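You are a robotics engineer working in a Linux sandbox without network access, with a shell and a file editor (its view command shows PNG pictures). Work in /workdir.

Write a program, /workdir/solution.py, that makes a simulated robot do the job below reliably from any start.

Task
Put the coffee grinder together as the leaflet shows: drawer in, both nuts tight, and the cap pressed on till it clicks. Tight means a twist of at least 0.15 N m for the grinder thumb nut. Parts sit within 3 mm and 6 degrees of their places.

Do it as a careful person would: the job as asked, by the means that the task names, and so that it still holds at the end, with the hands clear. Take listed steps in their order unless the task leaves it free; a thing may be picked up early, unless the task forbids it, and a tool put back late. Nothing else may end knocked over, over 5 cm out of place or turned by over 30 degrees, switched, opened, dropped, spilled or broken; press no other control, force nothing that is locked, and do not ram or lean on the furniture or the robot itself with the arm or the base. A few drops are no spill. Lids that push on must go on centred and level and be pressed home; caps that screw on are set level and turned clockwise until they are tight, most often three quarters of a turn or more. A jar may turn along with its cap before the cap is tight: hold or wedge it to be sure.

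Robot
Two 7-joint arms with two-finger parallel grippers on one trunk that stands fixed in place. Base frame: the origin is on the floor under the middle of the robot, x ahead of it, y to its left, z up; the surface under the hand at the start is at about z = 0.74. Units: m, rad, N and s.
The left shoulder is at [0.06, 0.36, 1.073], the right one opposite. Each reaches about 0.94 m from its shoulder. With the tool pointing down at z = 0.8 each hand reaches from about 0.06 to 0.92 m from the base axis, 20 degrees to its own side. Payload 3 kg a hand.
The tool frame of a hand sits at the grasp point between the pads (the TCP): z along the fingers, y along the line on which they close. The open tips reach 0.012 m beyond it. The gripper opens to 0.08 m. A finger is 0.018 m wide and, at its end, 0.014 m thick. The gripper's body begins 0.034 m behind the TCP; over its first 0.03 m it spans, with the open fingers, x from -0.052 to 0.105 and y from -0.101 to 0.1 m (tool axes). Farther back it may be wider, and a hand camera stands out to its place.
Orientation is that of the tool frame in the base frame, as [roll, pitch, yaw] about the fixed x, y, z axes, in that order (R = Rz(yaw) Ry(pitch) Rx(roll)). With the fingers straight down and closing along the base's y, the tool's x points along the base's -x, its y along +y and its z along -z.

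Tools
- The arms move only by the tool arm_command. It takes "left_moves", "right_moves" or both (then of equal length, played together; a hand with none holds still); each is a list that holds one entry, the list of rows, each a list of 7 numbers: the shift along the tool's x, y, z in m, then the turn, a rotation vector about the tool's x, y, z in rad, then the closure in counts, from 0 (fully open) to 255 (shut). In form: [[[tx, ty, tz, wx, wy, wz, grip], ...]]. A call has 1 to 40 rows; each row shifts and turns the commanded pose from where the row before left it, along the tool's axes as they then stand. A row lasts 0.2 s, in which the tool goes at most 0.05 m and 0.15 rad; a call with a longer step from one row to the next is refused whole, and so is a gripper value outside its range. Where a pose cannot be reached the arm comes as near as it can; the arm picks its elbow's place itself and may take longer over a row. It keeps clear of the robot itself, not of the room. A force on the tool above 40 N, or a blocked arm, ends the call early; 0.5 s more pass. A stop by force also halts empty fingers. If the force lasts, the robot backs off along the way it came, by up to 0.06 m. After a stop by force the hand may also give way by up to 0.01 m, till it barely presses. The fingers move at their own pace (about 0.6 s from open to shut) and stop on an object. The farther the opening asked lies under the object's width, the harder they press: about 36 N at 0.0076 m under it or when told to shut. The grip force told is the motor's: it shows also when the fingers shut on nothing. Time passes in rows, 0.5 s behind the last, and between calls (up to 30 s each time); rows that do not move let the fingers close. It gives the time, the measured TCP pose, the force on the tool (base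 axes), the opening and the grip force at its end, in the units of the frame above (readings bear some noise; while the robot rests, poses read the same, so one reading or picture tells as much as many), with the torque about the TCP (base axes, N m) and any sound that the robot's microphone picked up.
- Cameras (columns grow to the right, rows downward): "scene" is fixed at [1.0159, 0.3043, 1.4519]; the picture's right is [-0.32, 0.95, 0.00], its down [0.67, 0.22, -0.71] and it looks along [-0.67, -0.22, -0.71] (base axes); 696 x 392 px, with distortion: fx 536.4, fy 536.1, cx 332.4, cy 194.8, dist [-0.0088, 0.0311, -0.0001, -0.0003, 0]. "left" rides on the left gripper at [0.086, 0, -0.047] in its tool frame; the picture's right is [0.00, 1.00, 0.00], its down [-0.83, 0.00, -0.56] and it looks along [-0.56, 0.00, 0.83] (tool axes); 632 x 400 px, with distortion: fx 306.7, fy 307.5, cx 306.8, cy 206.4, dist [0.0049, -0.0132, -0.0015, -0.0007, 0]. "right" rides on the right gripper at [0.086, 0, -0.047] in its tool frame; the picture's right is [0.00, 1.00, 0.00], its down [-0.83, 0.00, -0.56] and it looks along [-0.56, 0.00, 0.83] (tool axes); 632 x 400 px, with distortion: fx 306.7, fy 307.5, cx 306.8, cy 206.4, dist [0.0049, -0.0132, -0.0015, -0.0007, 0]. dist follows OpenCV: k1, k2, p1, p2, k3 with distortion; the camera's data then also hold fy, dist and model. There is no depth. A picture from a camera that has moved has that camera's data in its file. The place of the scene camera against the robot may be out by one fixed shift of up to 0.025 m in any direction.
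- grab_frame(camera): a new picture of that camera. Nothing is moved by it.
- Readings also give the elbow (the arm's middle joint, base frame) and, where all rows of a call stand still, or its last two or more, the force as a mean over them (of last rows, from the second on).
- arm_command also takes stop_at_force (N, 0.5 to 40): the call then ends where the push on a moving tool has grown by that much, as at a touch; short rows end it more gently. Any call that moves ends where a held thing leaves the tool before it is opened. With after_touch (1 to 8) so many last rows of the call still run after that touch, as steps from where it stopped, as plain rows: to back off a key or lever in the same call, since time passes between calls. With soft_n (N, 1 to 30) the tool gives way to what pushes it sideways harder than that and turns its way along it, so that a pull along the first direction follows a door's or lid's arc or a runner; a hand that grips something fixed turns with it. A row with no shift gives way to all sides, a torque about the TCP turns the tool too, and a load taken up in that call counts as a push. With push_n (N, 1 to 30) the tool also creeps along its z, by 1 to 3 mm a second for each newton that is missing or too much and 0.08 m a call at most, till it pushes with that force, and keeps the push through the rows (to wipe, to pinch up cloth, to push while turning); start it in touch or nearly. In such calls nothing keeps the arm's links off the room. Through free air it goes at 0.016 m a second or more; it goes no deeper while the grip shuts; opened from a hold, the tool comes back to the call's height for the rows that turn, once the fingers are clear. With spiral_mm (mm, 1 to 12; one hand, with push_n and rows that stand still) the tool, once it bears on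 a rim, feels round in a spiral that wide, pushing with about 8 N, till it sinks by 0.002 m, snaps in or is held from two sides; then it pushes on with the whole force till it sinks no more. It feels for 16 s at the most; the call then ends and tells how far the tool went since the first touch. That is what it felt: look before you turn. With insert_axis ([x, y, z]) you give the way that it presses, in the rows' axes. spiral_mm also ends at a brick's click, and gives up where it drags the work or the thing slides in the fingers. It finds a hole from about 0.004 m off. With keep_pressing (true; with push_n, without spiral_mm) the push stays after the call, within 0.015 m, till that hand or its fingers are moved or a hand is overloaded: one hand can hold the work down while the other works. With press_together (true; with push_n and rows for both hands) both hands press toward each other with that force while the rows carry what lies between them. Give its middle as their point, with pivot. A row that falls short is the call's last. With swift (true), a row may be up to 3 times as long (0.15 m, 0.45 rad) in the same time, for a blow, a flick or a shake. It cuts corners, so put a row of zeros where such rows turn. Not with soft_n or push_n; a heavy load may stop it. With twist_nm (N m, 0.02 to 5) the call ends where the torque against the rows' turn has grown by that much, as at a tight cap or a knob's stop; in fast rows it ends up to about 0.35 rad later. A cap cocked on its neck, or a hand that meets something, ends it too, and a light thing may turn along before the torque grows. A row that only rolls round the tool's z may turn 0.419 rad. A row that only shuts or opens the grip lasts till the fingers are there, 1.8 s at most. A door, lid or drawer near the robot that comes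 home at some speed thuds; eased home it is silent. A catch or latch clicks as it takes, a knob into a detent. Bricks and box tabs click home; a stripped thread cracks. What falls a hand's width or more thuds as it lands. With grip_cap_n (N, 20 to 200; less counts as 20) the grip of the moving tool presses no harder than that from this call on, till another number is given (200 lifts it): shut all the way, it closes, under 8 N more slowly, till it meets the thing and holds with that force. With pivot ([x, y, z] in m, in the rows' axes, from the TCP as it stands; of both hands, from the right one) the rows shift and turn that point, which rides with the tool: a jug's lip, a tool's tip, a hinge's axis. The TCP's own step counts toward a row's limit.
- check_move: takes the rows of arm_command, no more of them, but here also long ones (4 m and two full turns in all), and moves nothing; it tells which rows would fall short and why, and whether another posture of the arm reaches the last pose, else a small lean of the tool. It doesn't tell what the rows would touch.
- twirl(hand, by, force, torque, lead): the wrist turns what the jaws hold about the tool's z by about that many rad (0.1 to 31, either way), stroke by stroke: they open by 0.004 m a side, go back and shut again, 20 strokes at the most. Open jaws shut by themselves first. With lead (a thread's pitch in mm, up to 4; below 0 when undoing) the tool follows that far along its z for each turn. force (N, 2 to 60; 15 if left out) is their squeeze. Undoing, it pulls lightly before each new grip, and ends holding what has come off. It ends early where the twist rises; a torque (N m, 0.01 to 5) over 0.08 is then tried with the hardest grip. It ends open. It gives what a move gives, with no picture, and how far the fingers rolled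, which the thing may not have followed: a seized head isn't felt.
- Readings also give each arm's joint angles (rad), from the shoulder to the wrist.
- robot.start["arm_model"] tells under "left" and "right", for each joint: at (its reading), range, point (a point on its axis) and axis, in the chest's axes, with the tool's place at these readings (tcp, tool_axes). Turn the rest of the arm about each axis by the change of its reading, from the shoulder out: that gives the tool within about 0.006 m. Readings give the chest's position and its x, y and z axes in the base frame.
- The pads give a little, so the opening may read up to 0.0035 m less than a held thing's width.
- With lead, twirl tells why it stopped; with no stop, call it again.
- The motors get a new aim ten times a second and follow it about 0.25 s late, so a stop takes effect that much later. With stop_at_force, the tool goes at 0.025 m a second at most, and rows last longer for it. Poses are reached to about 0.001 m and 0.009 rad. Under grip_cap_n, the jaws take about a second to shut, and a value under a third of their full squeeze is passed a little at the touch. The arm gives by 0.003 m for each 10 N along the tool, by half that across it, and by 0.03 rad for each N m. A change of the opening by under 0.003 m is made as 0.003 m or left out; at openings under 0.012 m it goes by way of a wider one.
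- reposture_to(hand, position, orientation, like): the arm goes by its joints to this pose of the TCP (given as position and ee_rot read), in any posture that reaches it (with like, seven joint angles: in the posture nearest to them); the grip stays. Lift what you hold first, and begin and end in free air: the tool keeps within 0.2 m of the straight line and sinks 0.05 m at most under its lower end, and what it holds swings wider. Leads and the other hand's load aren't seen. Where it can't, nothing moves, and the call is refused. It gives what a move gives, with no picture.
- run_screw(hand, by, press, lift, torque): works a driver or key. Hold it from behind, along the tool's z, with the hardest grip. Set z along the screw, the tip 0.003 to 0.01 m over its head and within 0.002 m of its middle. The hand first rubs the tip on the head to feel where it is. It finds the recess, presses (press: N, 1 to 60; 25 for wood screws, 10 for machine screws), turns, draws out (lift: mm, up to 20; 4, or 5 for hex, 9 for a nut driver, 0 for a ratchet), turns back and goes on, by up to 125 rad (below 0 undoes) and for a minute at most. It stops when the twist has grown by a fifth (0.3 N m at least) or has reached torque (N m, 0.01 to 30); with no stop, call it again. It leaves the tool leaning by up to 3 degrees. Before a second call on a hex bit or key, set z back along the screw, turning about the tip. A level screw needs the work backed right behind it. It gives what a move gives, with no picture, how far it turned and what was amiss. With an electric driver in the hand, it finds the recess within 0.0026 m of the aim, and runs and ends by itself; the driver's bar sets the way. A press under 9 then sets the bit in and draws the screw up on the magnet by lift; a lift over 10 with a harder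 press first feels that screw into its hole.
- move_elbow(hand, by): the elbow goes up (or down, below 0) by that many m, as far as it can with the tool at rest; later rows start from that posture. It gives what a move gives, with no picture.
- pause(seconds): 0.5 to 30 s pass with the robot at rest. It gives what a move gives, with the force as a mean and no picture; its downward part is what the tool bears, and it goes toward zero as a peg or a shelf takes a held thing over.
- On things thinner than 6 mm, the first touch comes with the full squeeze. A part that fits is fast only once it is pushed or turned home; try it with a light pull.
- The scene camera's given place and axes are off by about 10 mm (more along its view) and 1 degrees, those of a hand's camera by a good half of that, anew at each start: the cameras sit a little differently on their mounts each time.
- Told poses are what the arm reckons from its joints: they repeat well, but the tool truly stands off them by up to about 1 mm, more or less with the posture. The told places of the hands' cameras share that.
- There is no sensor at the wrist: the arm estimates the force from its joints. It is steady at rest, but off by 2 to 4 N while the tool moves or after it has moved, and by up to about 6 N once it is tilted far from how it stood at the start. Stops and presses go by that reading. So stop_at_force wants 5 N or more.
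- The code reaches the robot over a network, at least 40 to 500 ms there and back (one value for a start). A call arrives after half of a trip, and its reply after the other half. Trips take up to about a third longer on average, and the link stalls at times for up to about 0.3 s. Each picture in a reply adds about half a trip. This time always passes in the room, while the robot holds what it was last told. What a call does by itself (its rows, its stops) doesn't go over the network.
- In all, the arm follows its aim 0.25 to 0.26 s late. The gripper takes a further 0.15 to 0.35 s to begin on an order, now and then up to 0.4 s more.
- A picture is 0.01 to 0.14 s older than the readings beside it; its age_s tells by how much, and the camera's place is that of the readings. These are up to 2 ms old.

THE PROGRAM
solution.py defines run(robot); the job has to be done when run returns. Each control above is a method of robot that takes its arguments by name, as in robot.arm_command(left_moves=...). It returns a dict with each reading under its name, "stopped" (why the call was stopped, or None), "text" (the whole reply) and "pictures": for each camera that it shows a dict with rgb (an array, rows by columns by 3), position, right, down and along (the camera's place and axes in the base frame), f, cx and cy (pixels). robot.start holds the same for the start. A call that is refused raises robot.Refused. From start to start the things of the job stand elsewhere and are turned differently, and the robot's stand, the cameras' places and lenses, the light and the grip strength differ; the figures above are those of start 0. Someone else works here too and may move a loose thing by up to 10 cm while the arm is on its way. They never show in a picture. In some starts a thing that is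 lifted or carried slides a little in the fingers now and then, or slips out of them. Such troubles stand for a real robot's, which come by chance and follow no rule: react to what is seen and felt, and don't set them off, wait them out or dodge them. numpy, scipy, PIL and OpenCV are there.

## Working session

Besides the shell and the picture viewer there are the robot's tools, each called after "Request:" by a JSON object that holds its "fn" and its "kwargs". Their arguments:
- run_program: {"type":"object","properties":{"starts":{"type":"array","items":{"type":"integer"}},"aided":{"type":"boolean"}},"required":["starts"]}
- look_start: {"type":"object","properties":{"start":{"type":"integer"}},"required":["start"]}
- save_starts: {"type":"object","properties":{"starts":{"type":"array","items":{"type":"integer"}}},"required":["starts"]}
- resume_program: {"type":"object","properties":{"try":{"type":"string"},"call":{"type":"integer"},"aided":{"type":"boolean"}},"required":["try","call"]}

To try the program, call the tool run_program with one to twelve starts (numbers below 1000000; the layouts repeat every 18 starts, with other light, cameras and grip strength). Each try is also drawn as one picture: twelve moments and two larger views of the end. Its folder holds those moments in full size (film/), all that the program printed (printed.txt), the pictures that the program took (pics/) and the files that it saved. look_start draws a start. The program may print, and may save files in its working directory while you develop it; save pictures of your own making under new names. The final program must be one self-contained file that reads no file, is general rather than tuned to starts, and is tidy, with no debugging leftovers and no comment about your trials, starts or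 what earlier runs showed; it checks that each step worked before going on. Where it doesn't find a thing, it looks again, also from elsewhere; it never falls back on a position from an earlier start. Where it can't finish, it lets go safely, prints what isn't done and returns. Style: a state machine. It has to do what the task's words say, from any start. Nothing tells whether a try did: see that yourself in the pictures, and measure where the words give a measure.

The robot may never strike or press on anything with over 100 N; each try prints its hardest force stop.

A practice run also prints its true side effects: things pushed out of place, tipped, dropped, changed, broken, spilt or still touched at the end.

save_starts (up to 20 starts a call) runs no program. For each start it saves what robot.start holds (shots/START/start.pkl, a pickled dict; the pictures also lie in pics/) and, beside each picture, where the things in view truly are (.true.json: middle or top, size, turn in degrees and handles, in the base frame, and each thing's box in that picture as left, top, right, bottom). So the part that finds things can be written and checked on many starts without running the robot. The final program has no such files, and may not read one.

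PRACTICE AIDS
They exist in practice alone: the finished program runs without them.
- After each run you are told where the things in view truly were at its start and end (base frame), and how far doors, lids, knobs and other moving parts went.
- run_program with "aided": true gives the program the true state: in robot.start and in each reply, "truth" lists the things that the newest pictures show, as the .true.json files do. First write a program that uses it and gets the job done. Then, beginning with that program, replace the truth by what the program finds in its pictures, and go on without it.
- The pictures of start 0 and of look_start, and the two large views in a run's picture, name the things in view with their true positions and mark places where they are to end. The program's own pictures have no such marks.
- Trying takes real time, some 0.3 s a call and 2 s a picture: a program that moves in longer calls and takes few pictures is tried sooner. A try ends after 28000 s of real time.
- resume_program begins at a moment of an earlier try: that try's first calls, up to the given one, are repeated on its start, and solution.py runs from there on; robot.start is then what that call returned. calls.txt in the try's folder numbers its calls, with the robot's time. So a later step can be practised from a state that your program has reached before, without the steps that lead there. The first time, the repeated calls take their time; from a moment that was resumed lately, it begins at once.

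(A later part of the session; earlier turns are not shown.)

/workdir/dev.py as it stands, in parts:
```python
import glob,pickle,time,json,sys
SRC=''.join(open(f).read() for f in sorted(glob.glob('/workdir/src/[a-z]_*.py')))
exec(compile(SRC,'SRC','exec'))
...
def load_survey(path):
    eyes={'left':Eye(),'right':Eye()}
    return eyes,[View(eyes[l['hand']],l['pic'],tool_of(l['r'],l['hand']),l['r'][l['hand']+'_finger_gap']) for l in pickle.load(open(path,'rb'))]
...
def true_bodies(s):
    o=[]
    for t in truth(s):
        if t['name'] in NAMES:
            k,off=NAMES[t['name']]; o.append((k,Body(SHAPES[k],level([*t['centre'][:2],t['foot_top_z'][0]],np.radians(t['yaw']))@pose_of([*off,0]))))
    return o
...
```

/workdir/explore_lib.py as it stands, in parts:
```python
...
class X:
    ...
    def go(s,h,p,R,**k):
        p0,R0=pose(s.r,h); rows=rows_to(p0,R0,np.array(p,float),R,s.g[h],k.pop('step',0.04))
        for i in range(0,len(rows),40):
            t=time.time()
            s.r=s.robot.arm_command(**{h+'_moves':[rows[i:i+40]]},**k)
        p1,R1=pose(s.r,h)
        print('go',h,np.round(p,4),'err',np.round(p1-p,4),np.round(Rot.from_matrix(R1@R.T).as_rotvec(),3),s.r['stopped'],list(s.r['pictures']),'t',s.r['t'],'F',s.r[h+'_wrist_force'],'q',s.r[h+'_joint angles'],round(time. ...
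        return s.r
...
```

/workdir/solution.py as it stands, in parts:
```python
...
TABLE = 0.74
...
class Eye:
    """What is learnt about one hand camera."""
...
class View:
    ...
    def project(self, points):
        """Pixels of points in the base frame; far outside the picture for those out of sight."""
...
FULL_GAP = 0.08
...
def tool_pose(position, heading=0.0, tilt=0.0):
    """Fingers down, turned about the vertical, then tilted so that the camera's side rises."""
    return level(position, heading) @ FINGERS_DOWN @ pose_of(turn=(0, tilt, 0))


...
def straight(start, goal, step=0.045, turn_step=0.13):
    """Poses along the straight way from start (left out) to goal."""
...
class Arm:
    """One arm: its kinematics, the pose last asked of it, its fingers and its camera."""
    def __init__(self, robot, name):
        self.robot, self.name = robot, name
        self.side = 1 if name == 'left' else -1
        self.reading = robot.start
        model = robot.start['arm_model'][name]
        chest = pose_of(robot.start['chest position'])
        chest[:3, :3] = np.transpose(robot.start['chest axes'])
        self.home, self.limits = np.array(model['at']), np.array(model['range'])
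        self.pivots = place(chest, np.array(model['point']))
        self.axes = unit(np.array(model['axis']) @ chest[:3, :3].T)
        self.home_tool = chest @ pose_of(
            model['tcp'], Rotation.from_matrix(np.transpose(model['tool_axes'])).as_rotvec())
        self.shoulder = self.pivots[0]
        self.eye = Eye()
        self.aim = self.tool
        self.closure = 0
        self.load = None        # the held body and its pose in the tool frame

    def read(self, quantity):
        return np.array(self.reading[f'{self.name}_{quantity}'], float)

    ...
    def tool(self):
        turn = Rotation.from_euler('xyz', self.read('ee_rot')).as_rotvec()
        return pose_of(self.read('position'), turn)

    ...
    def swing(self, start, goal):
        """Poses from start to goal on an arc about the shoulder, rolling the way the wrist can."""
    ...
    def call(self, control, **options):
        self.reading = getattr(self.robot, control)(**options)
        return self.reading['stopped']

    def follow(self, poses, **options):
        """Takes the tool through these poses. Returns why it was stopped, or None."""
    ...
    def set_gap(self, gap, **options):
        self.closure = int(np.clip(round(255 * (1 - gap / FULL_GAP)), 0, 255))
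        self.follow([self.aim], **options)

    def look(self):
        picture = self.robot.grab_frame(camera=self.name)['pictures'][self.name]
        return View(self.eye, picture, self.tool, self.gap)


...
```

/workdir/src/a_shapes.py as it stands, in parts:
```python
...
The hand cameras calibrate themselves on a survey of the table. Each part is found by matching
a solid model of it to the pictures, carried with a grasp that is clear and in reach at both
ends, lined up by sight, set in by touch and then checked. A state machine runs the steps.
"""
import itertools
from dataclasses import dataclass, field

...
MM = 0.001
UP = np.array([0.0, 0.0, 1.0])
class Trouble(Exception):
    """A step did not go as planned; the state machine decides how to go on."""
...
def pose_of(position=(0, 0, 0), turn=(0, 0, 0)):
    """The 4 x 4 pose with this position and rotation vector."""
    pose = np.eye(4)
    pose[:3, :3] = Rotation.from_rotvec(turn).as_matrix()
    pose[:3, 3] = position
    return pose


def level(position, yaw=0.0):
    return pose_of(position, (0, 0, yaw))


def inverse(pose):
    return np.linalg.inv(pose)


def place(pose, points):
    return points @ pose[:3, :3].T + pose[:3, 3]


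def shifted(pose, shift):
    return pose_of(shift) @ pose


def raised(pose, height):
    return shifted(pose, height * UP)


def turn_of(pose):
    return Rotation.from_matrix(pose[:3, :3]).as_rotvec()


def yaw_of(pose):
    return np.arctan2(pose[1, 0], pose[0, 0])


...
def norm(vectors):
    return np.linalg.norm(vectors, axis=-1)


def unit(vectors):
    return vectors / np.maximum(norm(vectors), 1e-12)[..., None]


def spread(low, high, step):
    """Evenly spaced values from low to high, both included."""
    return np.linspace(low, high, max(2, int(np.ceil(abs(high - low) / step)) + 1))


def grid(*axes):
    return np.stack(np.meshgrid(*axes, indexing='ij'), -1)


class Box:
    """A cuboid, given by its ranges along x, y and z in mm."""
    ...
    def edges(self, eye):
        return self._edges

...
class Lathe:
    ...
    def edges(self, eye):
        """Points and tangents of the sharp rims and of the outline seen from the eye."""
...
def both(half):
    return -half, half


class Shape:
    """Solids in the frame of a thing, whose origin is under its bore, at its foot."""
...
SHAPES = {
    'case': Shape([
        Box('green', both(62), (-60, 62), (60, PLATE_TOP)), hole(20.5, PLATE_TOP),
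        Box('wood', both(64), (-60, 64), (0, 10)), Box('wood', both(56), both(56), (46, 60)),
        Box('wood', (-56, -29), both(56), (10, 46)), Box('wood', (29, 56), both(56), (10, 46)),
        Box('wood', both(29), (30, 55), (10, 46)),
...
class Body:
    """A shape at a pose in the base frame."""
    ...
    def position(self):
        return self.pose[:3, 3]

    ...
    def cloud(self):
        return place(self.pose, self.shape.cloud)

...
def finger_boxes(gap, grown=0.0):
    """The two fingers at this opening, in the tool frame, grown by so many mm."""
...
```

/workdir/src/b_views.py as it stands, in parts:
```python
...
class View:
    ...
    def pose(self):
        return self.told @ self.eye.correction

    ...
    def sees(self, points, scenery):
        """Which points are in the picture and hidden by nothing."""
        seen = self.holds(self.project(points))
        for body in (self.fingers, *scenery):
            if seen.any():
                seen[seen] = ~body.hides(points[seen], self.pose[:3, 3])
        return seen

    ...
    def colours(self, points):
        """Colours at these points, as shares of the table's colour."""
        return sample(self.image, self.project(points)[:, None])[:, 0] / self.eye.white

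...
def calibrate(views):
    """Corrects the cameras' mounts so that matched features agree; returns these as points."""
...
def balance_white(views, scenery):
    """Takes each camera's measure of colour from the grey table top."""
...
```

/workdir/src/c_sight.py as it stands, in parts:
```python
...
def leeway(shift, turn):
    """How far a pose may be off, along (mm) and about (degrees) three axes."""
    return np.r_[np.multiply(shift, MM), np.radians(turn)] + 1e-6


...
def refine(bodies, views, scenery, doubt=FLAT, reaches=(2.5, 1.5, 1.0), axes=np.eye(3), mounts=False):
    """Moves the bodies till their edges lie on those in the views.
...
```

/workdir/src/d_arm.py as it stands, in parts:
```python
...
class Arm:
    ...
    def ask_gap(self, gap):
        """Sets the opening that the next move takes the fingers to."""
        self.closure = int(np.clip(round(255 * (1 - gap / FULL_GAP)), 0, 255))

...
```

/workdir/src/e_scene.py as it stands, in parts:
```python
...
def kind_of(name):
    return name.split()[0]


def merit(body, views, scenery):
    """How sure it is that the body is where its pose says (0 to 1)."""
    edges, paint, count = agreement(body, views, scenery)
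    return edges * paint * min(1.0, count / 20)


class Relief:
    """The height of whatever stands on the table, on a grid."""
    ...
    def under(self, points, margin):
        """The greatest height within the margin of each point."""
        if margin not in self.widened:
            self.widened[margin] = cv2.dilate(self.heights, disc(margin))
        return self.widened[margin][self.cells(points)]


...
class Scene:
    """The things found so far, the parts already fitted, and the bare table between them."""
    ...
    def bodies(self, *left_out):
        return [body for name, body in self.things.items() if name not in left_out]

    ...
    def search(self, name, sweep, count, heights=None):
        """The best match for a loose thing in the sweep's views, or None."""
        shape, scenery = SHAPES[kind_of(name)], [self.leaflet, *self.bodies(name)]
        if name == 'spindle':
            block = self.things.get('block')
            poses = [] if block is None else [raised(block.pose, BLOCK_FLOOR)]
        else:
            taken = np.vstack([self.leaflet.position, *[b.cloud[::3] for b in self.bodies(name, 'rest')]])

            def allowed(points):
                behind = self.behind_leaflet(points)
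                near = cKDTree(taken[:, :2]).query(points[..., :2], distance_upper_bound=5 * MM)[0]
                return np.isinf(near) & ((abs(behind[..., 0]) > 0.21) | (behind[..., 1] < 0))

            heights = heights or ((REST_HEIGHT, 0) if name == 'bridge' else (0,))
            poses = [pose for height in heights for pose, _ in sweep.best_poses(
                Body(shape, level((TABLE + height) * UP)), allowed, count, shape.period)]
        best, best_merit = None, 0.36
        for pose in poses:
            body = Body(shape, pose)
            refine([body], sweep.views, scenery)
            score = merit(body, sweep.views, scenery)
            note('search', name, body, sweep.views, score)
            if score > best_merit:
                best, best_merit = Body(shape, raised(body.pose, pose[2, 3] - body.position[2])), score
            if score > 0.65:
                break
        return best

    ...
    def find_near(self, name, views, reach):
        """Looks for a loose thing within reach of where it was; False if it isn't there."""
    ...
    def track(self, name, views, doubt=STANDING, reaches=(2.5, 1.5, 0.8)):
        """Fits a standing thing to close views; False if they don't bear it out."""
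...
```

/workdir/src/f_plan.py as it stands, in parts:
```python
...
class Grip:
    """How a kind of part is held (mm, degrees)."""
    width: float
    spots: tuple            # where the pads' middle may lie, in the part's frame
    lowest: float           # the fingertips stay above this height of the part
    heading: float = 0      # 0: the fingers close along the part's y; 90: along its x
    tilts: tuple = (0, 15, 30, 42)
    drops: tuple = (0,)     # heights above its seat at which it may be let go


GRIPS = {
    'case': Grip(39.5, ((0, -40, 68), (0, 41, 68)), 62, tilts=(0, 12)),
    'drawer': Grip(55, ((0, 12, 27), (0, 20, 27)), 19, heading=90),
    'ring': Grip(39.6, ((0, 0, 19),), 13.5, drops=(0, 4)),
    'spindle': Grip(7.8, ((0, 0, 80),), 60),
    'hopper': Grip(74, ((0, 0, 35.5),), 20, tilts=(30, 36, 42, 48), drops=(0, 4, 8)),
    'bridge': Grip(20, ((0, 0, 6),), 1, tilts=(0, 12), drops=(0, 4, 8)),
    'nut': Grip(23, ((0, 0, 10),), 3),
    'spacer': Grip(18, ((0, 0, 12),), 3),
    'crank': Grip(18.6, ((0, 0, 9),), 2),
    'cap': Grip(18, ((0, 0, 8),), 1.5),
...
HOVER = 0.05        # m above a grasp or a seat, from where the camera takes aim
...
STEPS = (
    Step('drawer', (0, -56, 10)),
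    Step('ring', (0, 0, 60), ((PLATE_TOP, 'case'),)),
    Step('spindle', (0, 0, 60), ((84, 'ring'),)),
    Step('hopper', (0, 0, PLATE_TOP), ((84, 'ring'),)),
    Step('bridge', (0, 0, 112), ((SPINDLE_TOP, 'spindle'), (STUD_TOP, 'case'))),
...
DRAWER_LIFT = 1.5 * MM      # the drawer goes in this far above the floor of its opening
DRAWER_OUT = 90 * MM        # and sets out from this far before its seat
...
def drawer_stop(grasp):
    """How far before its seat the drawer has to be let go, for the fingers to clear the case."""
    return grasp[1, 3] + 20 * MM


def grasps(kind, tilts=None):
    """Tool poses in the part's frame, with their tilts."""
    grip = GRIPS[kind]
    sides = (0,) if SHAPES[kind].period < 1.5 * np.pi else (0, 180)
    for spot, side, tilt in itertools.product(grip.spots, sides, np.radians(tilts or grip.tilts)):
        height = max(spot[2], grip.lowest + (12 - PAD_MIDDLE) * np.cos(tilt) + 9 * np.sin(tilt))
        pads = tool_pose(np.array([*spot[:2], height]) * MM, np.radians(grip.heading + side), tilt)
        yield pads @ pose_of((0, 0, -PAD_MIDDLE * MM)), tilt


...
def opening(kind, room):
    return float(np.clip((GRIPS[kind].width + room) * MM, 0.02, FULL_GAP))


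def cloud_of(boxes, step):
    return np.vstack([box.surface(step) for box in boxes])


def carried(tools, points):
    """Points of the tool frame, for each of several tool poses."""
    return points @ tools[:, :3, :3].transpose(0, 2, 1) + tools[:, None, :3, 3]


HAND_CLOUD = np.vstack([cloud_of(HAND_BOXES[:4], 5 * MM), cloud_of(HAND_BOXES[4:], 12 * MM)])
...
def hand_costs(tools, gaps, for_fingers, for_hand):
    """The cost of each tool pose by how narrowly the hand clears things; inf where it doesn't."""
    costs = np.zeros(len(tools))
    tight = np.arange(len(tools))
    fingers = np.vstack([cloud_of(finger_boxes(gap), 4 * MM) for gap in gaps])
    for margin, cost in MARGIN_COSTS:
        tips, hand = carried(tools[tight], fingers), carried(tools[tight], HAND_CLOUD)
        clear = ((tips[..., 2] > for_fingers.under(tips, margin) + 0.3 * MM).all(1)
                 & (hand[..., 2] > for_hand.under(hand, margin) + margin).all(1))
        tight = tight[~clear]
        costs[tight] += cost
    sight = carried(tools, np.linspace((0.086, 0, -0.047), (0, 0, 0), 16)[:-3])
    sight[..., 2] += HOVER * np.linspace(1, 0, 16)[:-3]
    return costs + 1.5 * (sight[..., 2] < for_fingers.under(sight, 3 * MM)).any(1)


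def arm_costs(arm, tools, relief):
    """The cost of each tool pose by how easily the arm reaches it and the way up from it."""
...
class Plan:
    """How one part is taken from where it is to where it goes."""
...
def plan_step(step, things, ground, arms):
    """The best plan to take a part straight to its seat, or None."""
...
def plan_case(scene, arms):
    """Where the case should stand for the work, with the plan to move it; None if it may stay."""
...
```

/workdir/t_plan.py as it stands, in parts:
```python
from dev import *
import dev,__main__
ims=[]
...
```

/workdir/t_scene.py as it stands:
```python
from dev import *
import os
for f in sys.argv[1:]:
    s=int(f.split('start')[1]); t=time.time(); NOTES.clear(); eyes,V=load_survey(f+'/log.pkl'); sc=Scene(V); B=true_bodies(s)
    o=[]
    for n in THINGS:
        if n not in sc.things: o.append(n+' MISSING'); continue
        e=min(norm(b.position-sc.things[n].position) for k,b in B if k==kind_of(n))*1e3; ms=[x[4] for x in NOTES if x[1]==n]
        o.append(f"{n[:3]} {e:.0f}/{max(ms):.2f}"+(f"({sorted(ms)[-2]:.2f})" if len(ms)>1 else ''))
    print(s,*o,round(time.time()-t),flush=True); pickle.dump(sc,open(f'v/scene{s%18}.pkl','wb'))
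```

View /workdir/v/a.png

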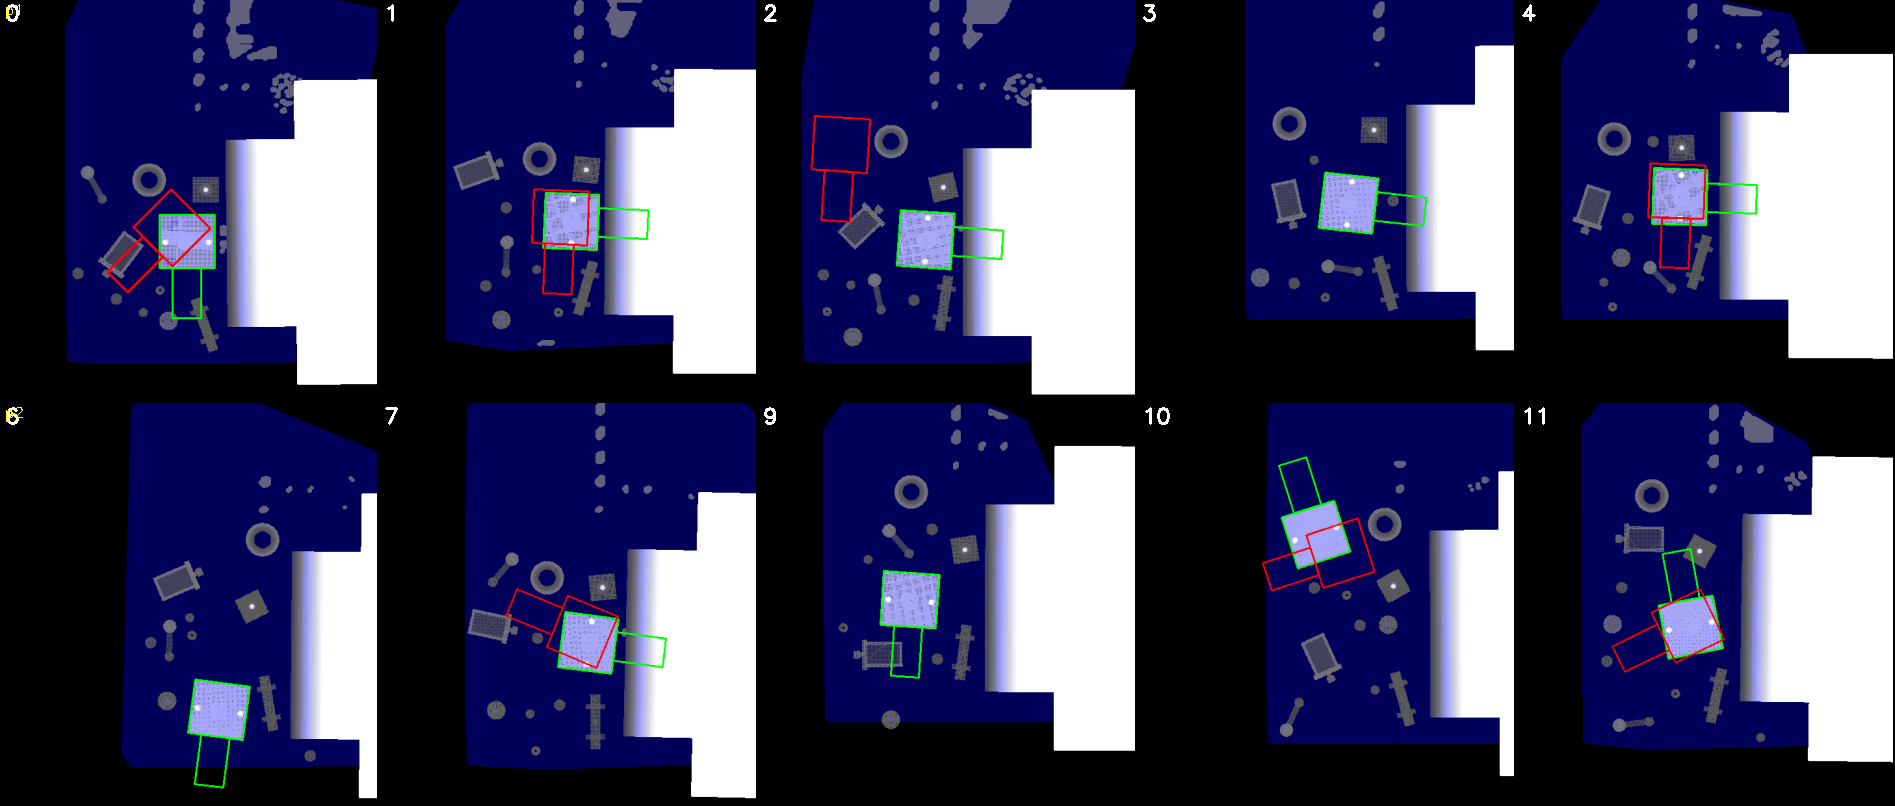

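```bash
cd /workdir && cat > t_flip.py <<'E'
from dev import *
ims=[]
for f in sys.argv[1:]:
    s=int(f.split('start')[1]); eyes,V=load_survey(f+'/log.pkl'); calibrate(V); B=true_bodies(s); sc=[b for k,b in B]; balance_white(V,sc)
    refine([b for k,b in B if k!='rest'],V,sc,leeway((30,30,.05),(.02,.02,30)),reaches=(3,2.5,1.5,1),mounts=True)
    c=[b for k,b in B if k=='case'][0]; sc.remove(c); o=[]
    for fl in (0,np.pi):
        b=Body(c.shape,c.pose@level((0,0,0),fl)); refine([b],V,sc); o.append('%.2f'%merit(b,V,sc))
        op=place(b.pose,grid(spread(-.024,.024,.004),[-.0565],spread(.014,.04,.004)).reshape(-1,3)); wl=place(b.pose,grid(np.r_[-.05:-.033:.004,.034:.051:.004],[-.0565],spread(.014,.04,.004)).reshape(-1,3))
        for v in V:
            m,w=v.sees(op,sc+[b]),v.sees(wl,sc+[b])
            if m.sum()>20 and w.sum()>10:
                o.append('[%d %.2f %.2f]'%(m.sum(),v.colours(op[m]).mean(),v.colours(wl[w]).mean()))
        o.append('|')
    print(s,*o)
E
export OMP_NUM_THREADS=1; (python3 t_flip.py runs/008_start{36,37,38,39,40,41} > v/o1.txt & python3 t_flip.py runs/008_start{42,43,44,45,46,47} runs/009_start48 > v/o2.txt; wait); cat v/o1.txt v/o2.txt
```

```text
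36 0.73 [104 0.11 0.24] [104 0.12 0.24] [39 0.25 0.31] [39 0.28 0.29] | 0.62 [104 0.28 0.27] [104 0.33 0.34] |
37 0.72 [104 0.34 0.50] [104 0.27 0.32] [104 0.28 0.36] | 0.57 [26 0.52 0.39] |
38 0.71 [104 0.31 0.39] [104 0.29 0.33] | 0.58 [104 0.19 0.20] [104 0.26 0.28] |
39 0.75 | 0.63 [104 0.46 0.46] [91 0.41 0.41] [104 0.37 0.38] [104 0.28 0.29] [104 0.30 0.30] |
40 0.78 [104 0.35 0.44] [104 0.28 0.36] | 0.65 [104 0.21 0.23] [104 0.27 0.29] |
41 0.74 [104 0.25 0.36] [52 0.53 0.57] [104 0.23 0.32] [104 0.23 0.32] | 0.62 |
42 0.79 | 0.66 [104 0.26 0.25] |
43 0.69 | 0.58 [104 0.44 0.45] [104 0.43 0.44] [104 0.35 0.37] [104 0.36 0.36] |
44 0.72 [65 0.50 0.55] [104 0.36 0.38] | 0.57 [104 0.19 0.21] [104 0.21 0.22] |
45 0.73 [104 0.12 0.24] [104 0.15 0.29] [104 0.13 0.24] | 0.59 [39 0.57 0.56] |
46 0.78 | 0.63 [33 0.17 0.20] [104 0.23 0.22] [104 0.25 0.25] [104 0.27 0.25] [104 0.28 0.27] |
47 0.72 [104 0.35 0.41] [104 0.32 0.42] | 0.55 [104 0.29 0.28] [104 0.23 0.22] [104 0.28 0.27] |
48 0.73 [104 0.06 0.21] [91 0.10 0.28] | 0.61 [52 0.59 0.58] [104 0.35 0.36] [104 0.35 0.36] [78 0.51 0.48] |
```

```bash
cd /workdir && python3 - <<'E'
s=open('src/e_scene.py').read()
s=s.replace('''        best, best_merit = None, 0.36
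''','''        if name == 'case':      # its front and back look much alike
            poses = [pose @ level((0, 0, 0), turn) for pose in poses[:2] for turn in (0, np.pi)]
        best, best_merit = None, 0.36
''').replace("            if score > 0.65:\n","            if score > 0.62 and name != 'case':\n")
open('src/e_scene.py','w').write(s)
s=open('src/f_plan.py').read()
s=s.replace("    heading: float = 0      # 0: the fingers close along the part's y; 90: along its x\n","    headings: tuple = (0,)  # 0: the fingers close along the part's y; 90: along its x\n")
s=s.replace("62, tilts=(0, 12))","62, (0, 180), (0, 12))").replace("19, heading=90)","19, (90, 270))")
s=s.replace("Grip(20, ((0, 0, 6),), 1, tilts=(0, 12), drops=(0, 4, 8))","Grip(20, ((0, 0, 8),), 1, tilts=(0, 12), drops=(6, 9))")
s=s.replace("Grip(18.6, ((0, 0, 9),), 2)","Grip(18.6, ((0, 0, 11.5),), 5.5, tuple(range(0, 360, 30)), (0, 20, 36))")
s=s.replace('''    sides = (0,) if SHAPES[kind].period < 1.5 * np.pi else (0, 180)
    for spot, side, tilt in itertools.product(grip.spots, sides, np.radians(tilts or grip.tilts)):''','''    for tilt, spot, heading in itertools.product(np.radians(tilts or grip.tilts), grip.spots, grip.headings):''').replace("np.radians(grip.heading + side)","np.radians(heading)")
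s=s.replace('''    fingers = np.vstack([cloud_of(finger_boxes(gap), 4 * MM) for gap in gaps])
''','''    fingers = np.vstack([finger_cloud(gap) for gap in gaps])
''').replace('''def carried(''','''@functools.cache
def finger_cloud(gap):
    return cloud_of(finger_boxes(gap), 4 * MM)


def carried(''')
open('src/f_plan.py','w').write(s)
s=open('src/a_shapes.py').read()
s=s.replace("import itertools\n","import functools\nimport itertools\n")
open('src/a_shapes.py','w').write(s)
E
cat > src/g_job.py <<'E'


# ---------------------------------------------------------------------------------------------
# The job
# ---------------------------------------------------------------------------------------------

# Survey pictures: the camera's x and y (m), the tool's heading and tilt (degrees).
SURVEY = {
    'right': ((0.30, -0.24, 0, 20), (0.45, 0.05, -50, 15), (0.55, -0.05, 90, 15), (0.76, -0.12, 150, 10)),
    'left': ((0.42, 0.2, -90, 15), (0.42, -0.12, -90, 20), (0.66, 0.14, -90, 15), (0.70, 0.0, -150, 10),
             (0.62, 0.0, 0, 10), (0.36, -0.15, 10, 15), (0.33, 0.08, 0, 20)),
}
SURVEY_HEIGHT = TABLE + 0.31
CAMERA = np.array([0.086, 0, -0.047])
IN_HAND = leeway((0.6, 0.8, 0.4), (0.1, 0.6, 0.1))
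ON_SEAT = leeway((2, 2, 2), (0.5, 0.5, 5))
AXIS = leeway((1, 1, 0.1), (0.3, 0.3, 0.01))
TOUCH = 6   # N


class Job:
    """The state machine. Each state is a method that returns the next state, or None at the end."""

    def __init__(self, robot):
        self.arms = [Arm(robot, 'left'), Arm(robot, 'right')]
        self.arm = None         # the arm at work; the other one is parked
        self.scene = None
        self.step = None        # the leaflet's step in hand
        self.plan = None
        self.goal = None        # where the part is to stand on the table, if not on its seat
        self.hold = None        # the held part's pose in the tool frame
        self.case_placed = False

    def run(self, state=None):
        state = state or self.survey
        while state is not None:
            note('state', state.__name__, self)
            try:
                state = state()
            except Trouble as trouble:
                print('Trouble:', trouble)
                return

    # -- moving -------------------------------------------------------------------------------

    @property
    def part(self):
        return self.scene.things[self.plan.name]

    def go(self, poses, **options):
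        """A move that nothing should get in the way of."""
        stopped = self.arm.follow(poses, **options)
        if stopped:
            raise Trouble(f'the move was stopped: {stopped}')

    def use(self, arm):
        """Parks the other arm and makes this one the arm at work."""
        if arm is not self.arm:
            if self.arm is not None:
                self.park()
            self.arm = arm

    def park(self):
        self.travel(tool_pose((0.35, self.arm.side * 0.62, 1.2), self.arm.side * 0.6))

    def travel(self, goal):
        """Takes the tool up, over everything on the way, and down to the goal."""
        arm = self.arm
        start = arm.aim
        way = np.array([start, *arm.swing(start, goal)])
        height = SURVEY_HEIGHT
        if self.scene is not None:
            points = np.vstack([HAND_CLOUD, finger_cloud(FULL_GAP), finger_cloud(0.03)])
            held = ()
            if self.hold is not None:
                points, held = np.vstack([points, place(self.hold, self.part.shape.cloud)]), (self.plan.name,)
            points = carried(way, points)
            lacking = self.scene.relief(*held).under(points, 12 * MM) + 0.02 - points[..., 2]
            height = (way[:, 2, 3] + lacking.max(1)).max()
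        ends = [raised(pose, max(height - pose[2, 3], 0)) for pose in (start, goal)]
        step = 0.015 if self.hold is not None and self.plan.name == 'case' else 0.045
        stages = [start, *[ends[0]] * 2, *arm.swing(*ends), ends[1], goal]
        poses = [p for a, b in zip(stages, stages[1:]) for p in straight(a, b, step, 3.2 * step)]
        self.go(poses)
        if norm(arm.tool[:3, 3] - goal[:3, 3]) > 0.01:
            raise Trouble('the arm did not get to where it was sent')

    def feel(self, goal, step=4 * MM, force=TOUCH):
        """Moves to the goal till it touches something; returns how far short of the goal it ends."""
        arm = self.arm
        way = unit(goal[:3, 3] - arm.aim[:3, 3])
        offset = arm.aim[:3, 3] - arm.tool[:3, 3]
        stopped = arm.follow(straight(arm.aim, goal, step), stop_at_force=force)
        short = (goal[:3, 3] - offset - arm.tool[:3, 3]) @ way
        note('feel', short, stopped, arm)
        return short

    def check_hold(self):
        width = GRIPS[kind_of(self.plan.name)].width * MM
        if not -4.5 * MM < self.arm.gap - width < 2 * MM:
            raise Trouble(f'the {self.plan.name} is not in the fingers')

    def let_go(self):
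        self.arm.set_gap(opening(kind_of(self.plan.name), 8))
        self.part.pose = self.arm.aim @ self.hold
        self.hold = None

    # -- looking ------------------------------------------------------------------------------

    def look_round(self, arm):
        self.use(arm)
        views = []
        for x, y, heading, tilt in SURVEY[arm.name]:
            pose = tool_pose((x, y, SURVEY_HEIGHT), *np.radians([heading, tilt]))
            self.travel(shifted(pose, -pose[:3, :3] @ CAMERA * [1, 1, 0]))
            views.append(arm.look())
        return views

    def sight(self):
        """Takes a picture, and measures in it how the held part sits in the fingers."""
        view = self.arm.look()
        part = self.part
        part.pose = view.tool @ self.hold
        scenery = self.scene.bodies()
        refine([part], [view], scenery, IN_HAND, (2, 1.2, 0.8), view.tool[:3, :3])
        hold = inverse(view.tool) @ part.pose
        note('held', self.plan.name, part, [view], merit(part, [view], scenery), inverse(self.hold) @ hold)
        self.hold = hold
        return view

    def seat(self, guide='case'):
        """Where the part of this step belongs, lined up on the axis of its guide."""
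        case = self.scene.case
        seat = level(case.pose @ np.r_[np.array(self.step.seat) * MM, 1] @ np.eye(4, 3), yaw_of(case.pose))
        if guide != 'case':
            body = self.scene.things[guide]
            seat[:2, 3] = place(body.pose, body.shape.cloud[:, 2].max() * UP)[:2]
        return seat

    def tool_for(self, pose):
        """The tool pose that brings the held part to this pose."""
        return pose @ self.plan.put_turn @ inverse(self.hold)

    # -- states -------------------------------------------------------------------------------

    def survey(self):
        for self.arm in self.arms:
            self.go([raised(self.arm.aim, max(SURVEY_HEIGHT + 0.03 - self.arm.aim[2, 3], 0))])
        self.arm = self.arms[0]
        self.scene = Scene([view for arm in self.arms[::-1] for view in self.look_round(arm)])
        return self.choose

    def choose(self):
        scene = self.scene
        arms = sorted(self.arms, key=lambda arm: arm is not self.arm)
        self.step = next((step for step in STEPS if step.name not in scene.fitted), None)
        if self.step is None:
            return self.finish
        if not self.case_placed:
            self.plan, self.goal = plan_case(scene, arms) or (None, None)
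            self.case_placed = True
            if self.plan is not None:
                return self.pick
        self.plan, self.goal = plan_step(self.step, scene.things, scene.ground, arms), None
        if self.plan is None:
            raise Trouble('no plan')
        return self.pick

    def pick(self):
        plan, scene, arm = self.plan, self.scene, self.plan.arm
        kind = kind_of(plan.name)
        self.use(arm)
        yaw = yaw_of(self.part.pose)

        def standing():
            part = self.part
            return level(part.position, yaw_of(part.pose) if part.shape.period else yaw) @ plan.pick_turn

        arm.ask_gap(opening(kind, 14))
        before = self.part.position.copy()
        self.travel(raised(standing() @ plan.grasp, HOVER))
        views = [arm.look()]
        if not scene.find_near(plan.name, views, 0.03) or norm(self.part.position - before) > 6 * MM:
            raise Trouble(f'the {plan.name} is not where it was')
        grasp = standing() @ plan.grasp
        clear = self.part.cloud[:, 2].max() + 0.02 - grasp[2, 3]
        self.go([raised(grasp, np.clip(clear, 0.02, HOVER - 0.01))])
        if self.feel(grasp, 5 * MM) > 2 * MM:
            raise Trouble(f'the fingers met something on the way to the {plan.name}')
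        views.append(arm.look())
        if not scene.track(plan.name, views):
            raise Trouble(f'the {plan.name} is not between the fingers')
        miss = (inverse(arm.aim) @ standing() @ plan.grasp)[:3, 3]
        note('miss', miss)
        if norm(miss) > 1.5 * MM:
            self.feel(standing() @ plan.grasp)
            arm.look()
        hold = inverse(arm.aim) @ standing()
        arm.set_gap(0)
        self.check_hold()
        hold[1, 3] = inverse(plan.grasp)[1, 3]
        self.hold = hold
        self.go(straight(arm.aim, raised(arm.aim, 0.02), 0.007))
        if self.goal is not None:
            return self.set_down
        return self.slide_in if kind == 'drawer' else self.insert

    def set_down(self):
        self.travel(self.tool_for(raised(self.goal, 0.03)))
        self.check_hold()
        self.sight()
        self.feel(self.tool_for(raised(self.goal, 0.004)), 5 * MM)
        self.feel(self.tool_for(raised(self.goal, -0.001)), 2 * MM)
        self.let_go()
        self.part.pose = self.goal @ self.plan.put_turn
        self.go([raised(self.arm.aim, HOVER)])
        if not self.scene.find_near(self.plan.name, [self.arm.look()], 0.03):
            raise Trouble(f'the {self.plan.name} is not where it was set down')
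        return self.choose

    def take_aim(self, guide):
        """Measures the held part, the case and the guide in one picture."""
        self.check_hold()
        views = [self.sight()]
        if not self.scene.track('case', views):
            raise Trouble('the case is not where it was')
        if guide != 'case':
            self.scene.track(guide, views, AXIS, (1.5, 1, 0.6))

    def slide_in(self):
        def drawer_at(out, lift=DRAWER_LIFT):
            return self.tool_for(self.seat() @ pose_of((0, -out, lift)))

        self.travel(drawer_at(DRAWER_OUT, HOVER))
        self.take_aim('case')
        if self.feel(drawer_at(DRAWER_OUT), 5 * MM) > 2 * MM:
            raise Trouble('the drawer met something before the case')
        self.take_aim('case')
        self.feel(drawer_at(DRAWER_OUT - 3 * MM))
        if self.feel(drawer_at(drawer_stop(self.plan.grasp))) > 3 * MM:
            raise Trouble('the drawer does not go into the case')
        self.let_go()
        self.go([raised(self.arm.aim, HOVER)])
        return self.push_drawer

    def push_drawer(self):
        scene, arm = self.scene, self.arm
        out = place(inverse(self.seat()), self.part.position)[1]
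        relief = scene.relief('drawer')
        options = np.array([tool_pose((0, -0.036, 0.022), heading, tilt)
                            for heading, tilt in np.radians([(90, 0), (270, 0), (270, 15), (270, 30), (90, -15)])])
        costs = sum(hand_costs(tools, (0,), relief, relief) + arm_costs(arm, tools, relief)
                    for tools in (self.seat() @ pose_of((0, y, 0)) @ options for y in (out - 0.01, 0)))
        note('push', costs)
        push = options[costs.argmin()]
        arm.ask_gap(0)
        self.travel(self.seat() @ pose_of((0, out - 0.01, HOVER)) @ push)
        self.feel(self.seat() @ pose_of((0, out - 0.01, 0)) @ push, 5 * MM)
        self.feel(self.seat() @ pose_of((0, -0.004, 0)) @ push)
        self.feel(self.seat() @ pose_of((0, 0.002, 0)) @ push, 1 * MM, 5)
        self.go([self.seat() @ pose_of((0, -0.015, height)) @ push for height in (0, HOVER)])
        arm.ask_gap(FULL_GAP)
        self.go([arm.aim])
        return self.check

    def insert(self):
        step, kind = self.step, kind_of(self.step.name)

        def part_at(height, guide):
            return self.tool_for(raised(self.seat(guide), (height - step.seat[2]) * MM))

        mouth, guide = step.mouths[0]
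        tallest = max(self.scene.things[name].cloud[:, 2].max() for name in ['case', *self.scene.fitted])
        self.travel(part_at(max(mouth + 30, (tallest - TABLE) / MM + 12), guide))
        self.take_aim(guide)
        end = step.seat[2] + self.plan.drop / MM
        for number, (mouth, guide) in enumerate(step.mouths):
            if self.feel(part_at(mouth + 5, guide), 5 * MM) > 2 * MM:
                raise Trouble(f'the {step.name} met something above its seat')
            self.take_aim(guide)
            self.feel(part_at(mouth + 1.5, guide), 2 * MM)
            short = self.feel(part_at(max(mouth - 6, end), guide), 1.5 * MM)
            if kind == 'nut':
                return self.tighten
            if kind == 'cap':
                return self.press
            if short > 2.5 * MM:
                raise Trouble(f'the {step.name} does not go in')
        if self.feel(part_at(end, guide)) > 2 * MM:
            raise Trouble(f'the {step.name} sticks above its seat')
        self.let_go()
        self.feel(raised(self.arm.aim, 0.03), 5 * MM)
        return self.check

    def tighten(self):
        arm = self.arm
        for _ in range(3):
            arm.call('twirl', hand=arm.name, by=12, lead=1.0, torque=0.25)
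            print(arm.reading['text'])
        arm.aim = arm.tool
        self.let_go()
        self.feel(raised(self.arm.aim, 0.03), 5 * MM)
        return self.check

    def press(self):
        arm = self.arm
        self.feel(raised(arm.aim, -0.012), 1 * MM, 35)
        print(arm.reading['text'])
        self.let_go()
        self.feel(raised(self.arm.aim, 0.03), 5 * MM)
        return self.check

    def check(self):
        scene, name = self.scene, self.step.name
        views = [self.arm.look()]
        self.part.pose = self.seat()
        if not scene.track('case', views):
            raise Trouble('the case is not where it was')
        self.part.pose = self.seat()
        seen = scene.track(name, views, ON_SEAT)
        off = inverse(self.seat()) @ self.part.pose
        note('check', name, seen, off)
        scene.fitted.append(name)
        return self.choose

    def finish(self):
        self.park()


def run(robot):
    Job(robot).run()
E
cat > x_log.py <<'E'
import pickle, time, traceback, os
np.set_printoptions(precision=1, suppress=True, linewidth=170)
_IMS = []
def _six(T): return str(np.r_[T[:3, 3] * 1e3, np.degrees(turn_of(T))])
def _crop(v, b, tag):
    P, _ = b.shape.edges(place(inverse(b.pose), v.pose[:3, 3])); P = place(b.pose, P); uv = v.project(P[v.sees(P, [b])])
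    if len(uv) < 3: return
    lo = np.clip(uv.min(0) - 15, 0, None).astype(int); hi = np.minimum(uv.max(0) + 15, v.size).astype(int); sc = min(3, 310 / (hi - lo)[0], 230 / (hi - lo)[1])
    im = cv2.resize(v.rgb[lo[1]:hi[1], lo[0]:hi[0], ::-1], None, fx=sc, fy=sc, interpolation=cv2.INTER_CUBIC); im = (255 * (im / 255.) ** 0.7).astype(np.uint8)
    for u in (uv - lo + .5) * sc - .5: cv2.circle(im, tuple(np.round(u * 16).astype(int)), 10, (255, 0, 255), -1, cv2.LINE_AA, 4)
    out = np.zeros((232, 312, 3), np.uint8); out[:im.shape[0], :im.shape[1]] = im; cv2.putText(out, tag, (2, 226), 0, .45, (0, 255, 255), 1); _IMS.append(out)
_LOG = open('log.txt', 'w'); _CALLS = []; _T0 = time.time()
def _p(*a):
    print(len(_CALLS), *a, file=_LOG, flush=True)
def note(what, *a):
    if what in ('search', 'near', 'track', 'held'):
        _p(' ', what, a[0], '%.2f' % a[3], _six(a[4]) if what == 'held' else _six(a[1].pose))
        if what != 'search': _crop(a[2][-1], a[1], '%d %s %s %.2f' % (len(_CALLS), what, a[0], a[3]))
    elif what == 'state':
        j = a[1]; _p('==', a[0], j.plan.name if j.plan else '', 't', j.arm.reading['t'] if j.arm else 0, 'real', round(time.time() - _T0))
        if a[0] == 'pick': p = j.plan; _p('  plan', p.arm.name, 'tilt %.0f drop %.0f cost %.1f' % (np.degrees(np.arccos(-p.grasp[2, 2])), p.drop * 1e3, p.cost), '' if j.goal is None else _six(j.goal))
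        if SNAP and a[0] in ('pick', 'insert', 'tighten', 'press', 'slide_in', 'push_drawer', 'choose'): _snap(j, a[0])
    elif what == 'feel': _p('  feel short %.1f' % (a[0] * 1e3), (a[1] or '')[:70], a[2].read('wrist_force'), 'gap %.1f' % (a[2].gap * 1e3), 'z %.1f' % (a[2].tool[2, 3] * 1e3 - 740))
    elif what == 'check': _p('  CHECK', a[0], a[1], _six(a[2]))
    elif what == 'miss': _p('  miss', a[0] * 1e3)
    elif what in ('foresee', 'place'): pass
    else: _p(' ', what, *a)
SNAP = True
def _snap(j, state):
    sc = j.scene
    d = dict(state=state, things={n: b.pose for n, b in sc.things.items()}, leaflet=sc.leaflet.pose, fitted=sc.fitted, ground=cv2.imencode('.png', ((sc.ground.heights - TABLE) * 1e4).astype(np.uint16))[1], table=cv2.imencode('.png', sc.table)[1],
             arms=[dict(aim=a.aim, closure=a.closure, eye=vars(a.eye)) for a in j.arms], arm=j.arms.index(j.arm), step=j.step and STEPS.index(j.step),
             plan=j.plan and dict(vars(j.plan), arm=j.arms.index(j.plan.arm)), model=_MODEL,
             rest={k: v for k, v in vars(j).items() if k not in ('arms', 'arm', 'scene', 'step', 'plan')})
    os.makedirs('snaps', exist_ok=True); pickle.dump(d, open('snaps/%03d_%s.pkl' % (len(_CALLS), state), 'wb'))
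class _Robot:
    def __init__(s, r): s._r = r; s.start = r.start; s.Refused = r.Refused
    def __getattr__(s, n):
        def f(**k):
            r = getattr(s._r, n)(**k); _CALLS.append((n, k, {a: b for a, b in r.items() if a != 'pictures'}))
            extra = [l for l in r['text'].splitlines() if not l.startswith(('t:', 'left', 'right', 'chest'))]
            if n != 'grab_frame' and extra: _p('    text:', *[e[:260] for e in extra])
            return r
        return f
_run = run
RESUME = None
def run(robot):
    global _MODEL
    robot = _Robot(robot)
    try:
        if RESUME is None:
            _MODEL = robot.start['arm_model']; _run(robot)
        else:
            d = pickle.loads(RESUME); _MODEL = d['model']; robot.start = dict(robot.start, arm_model=_MODEL); j = Job(robot); _CALLS.extend([None] * RESUME_AT)
            sc = j.scene = Scene.__new__(Scene); sc.things = {n: Body(SHAPES[kind_of(n)], p) for n, p in d['things'].items()}; sc.fitted = d['fitted']
            sc.leaflet = Body(Shape([Box(None, both(210), (-1, 0), (0, 306))], 2 * np.pi), d['leaflet']); sc.table = cv2.imdecode(d['table'], -1); sc.ground = Relief((TABLE + cv2.imdecode(d['ground'], -1) / 1e4).astype(np.float32))
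            for a, x in zip(j.arms, d['arms']): a.aim, a.closure, a.eye = x['aim'], x['closure'], Eye(**x['eye'])
            j.arm = j.arms[d['arm']]; j.step = None if d['step'] is None else STEPS[d['step']]; j.plan = d['plan'] and Plan(**dict(d['plan'], arm=j.arms[d['plan']['arm']])); vars(j).update(d['rest'])
            j.run(getattr(j, d['state']))
    except Exception:
        traceback.print_exc(); traceback.print_exc(file=_LOG)
    finally:
        _p('END real', round(time.time() - _T0)); _LOG.close(); pickle.dump(_CALLS, open('calls.pkl', 'wb'))
        for k in range(0, len(_IMS), 30):
            I = _IMS[k:k + 30]; I += [I[0] * 0] * (-len(I) % 6); cv2.imwrite('fits%d.png' % (k // 30), np.vstack([np.hstack(I[i:i + 6]) for i in range(0, len(I), 6)]))
E
cat > build.py <<'E'
import glob,sys,base64,re,os
src=''.join(open(f).read() for f in sorted(glob.glob('/workdir/src/[a-z]_*.py')))
args=sys.argv[1:]
if not args:
    src=re.sub(r'^ *note\(.*\)\n','',src,flags=re.M)
for f in args:
    if f.endswith('.pkl'): src+='\nimport base64\nRESUME=base64.b64decode(%r)\nRESUME_AT=%d\n'%(base64.b64encode(open(f,'rb').read()),int(os.path.basename(f)[:3]))
    else: src+='\n\n'+open(f).read()
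compile(src,'solution.py','exec'); open('/workdir/solution.py','w').write(src); print(len(src.splitlines()),'lines')
E
python3 build.py x_log.py; export OMP_NUM_THREADS=1; (python3 t_scene.py runs/008_start{37,38,40} > v/o1.txt & python3 t_scene.py runs/008_start{41,44} > v/o2.txt; wait);  (timeout 400 python3 t_plan.py v/p1.png 1 2 4 > v/o1.txt 2>&1 & timeout 400 python3 t_plan.py v/p2.png 5 8 9 12 > v/o2.txt 2>&1; wait); cat v/o1.txt v/o2.txt
```

```text
1752 lines
1 stay inf dra:None | [29.5, inf] 6
   -> [ 0.57 -0.04] -92 case     l tilt 0 drop 0 cost 0.1 dra:l0/0=1.4 rin:l0/0=1.2 spi:l0/0=0.3 hop:l36/4=3.8 bri:None nut:l0/0=0.8 nut:l0/0=0.8 spa:l0/0=1.2 cra:l0/0=1.3 cap:l0/0=1.6
2 stay inf dra:None | [inf, inf, inf, inf, inf, inf, inf, 31.9, 31.3, inf] 11
   -> [0.72 0.19] -94 case     l tilt 0 drop 0 cost 0.1 dra:l0/0=1.5 rin:l15/0=2.4 spi:l0/0=0.0 hop:l36/4=3.7 bri:None nut:l0/0=1.0 nut:l0/0=0.4 spa:l30/0=2.0 cra:l20/0=1.7 cap:l15/0=1.5
4 stay 23.0 dra:l0/0=0.6 rin:l0/0=0.4 spi:l0/0=0.0 hop:l36/4=3.7 bri:None nut:l0/0=0.8 nut:l0/0=0.9 spa:l30/0=1.7 cra:l0/0=1.3 cap:l15/0=1.5 | [inf, inf, inf, inf] 13
5 stay inf dra:None | [40.5, inf, inf, inf, inf, 28.2] 16
   -> [ 0.52 -0.11] 177 case     l tilt 0 drop 0 cost 0.1 dra:l0/0=0.6 rin:l0/0=1.1 spi:l0/0=0.0 hop:l36/4=3.7 bri:None nut:l0/0=0.4 nut:r0/0=1.2 spa:l0/0=1.2 cra:l0/0=1.5 cap:l0/0=1.2
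8 stay inf dra:None | [31.5, 30.8, inf, 29.6, inf, inf] 26
   -> [ 0.55 -0.  ] 172 case     l tilt 0 drop 0 cost 0.1 dra:l0/0=1.8 rin:r0/0=1.2 spi:l0/0=0.0 hop:l36/4=3.7 bri:None nut:l0/0=0.5 nut:l0/0=0.7 spa:l0/0=1.3 cra:r0/0=2.1 cap:l0/0=1.2
9 stay 38.9 dra:l15/0=3.3 rin:l0/0=1.0 spi:l15/0=0.3 hop:l42/8=4.6 bri:None nut:l0/0=0.5 nut:r0/0=2.5 spa:l0/0=1.2 cra:None cap:l15/0=1.5 | [inf, inf, inf, inf, inf, inf] 16
12 stay inf dra:None | [19.4] 6
   -> [ 0.54 -0.  ] 6 case     l tilt 0 drop 0 cost 0.1 dra:l0/0=1.4 rin:r0/0=1.2 spi:l15/0=0.3 hop:l36/4=3.7 bri:l12/6=2.0 nut:l0/0=0.9 nut:l0/0=0.4 spa:l0/0=1.2 cra:l0/0=1.5 cap:l15/0=1.6
```

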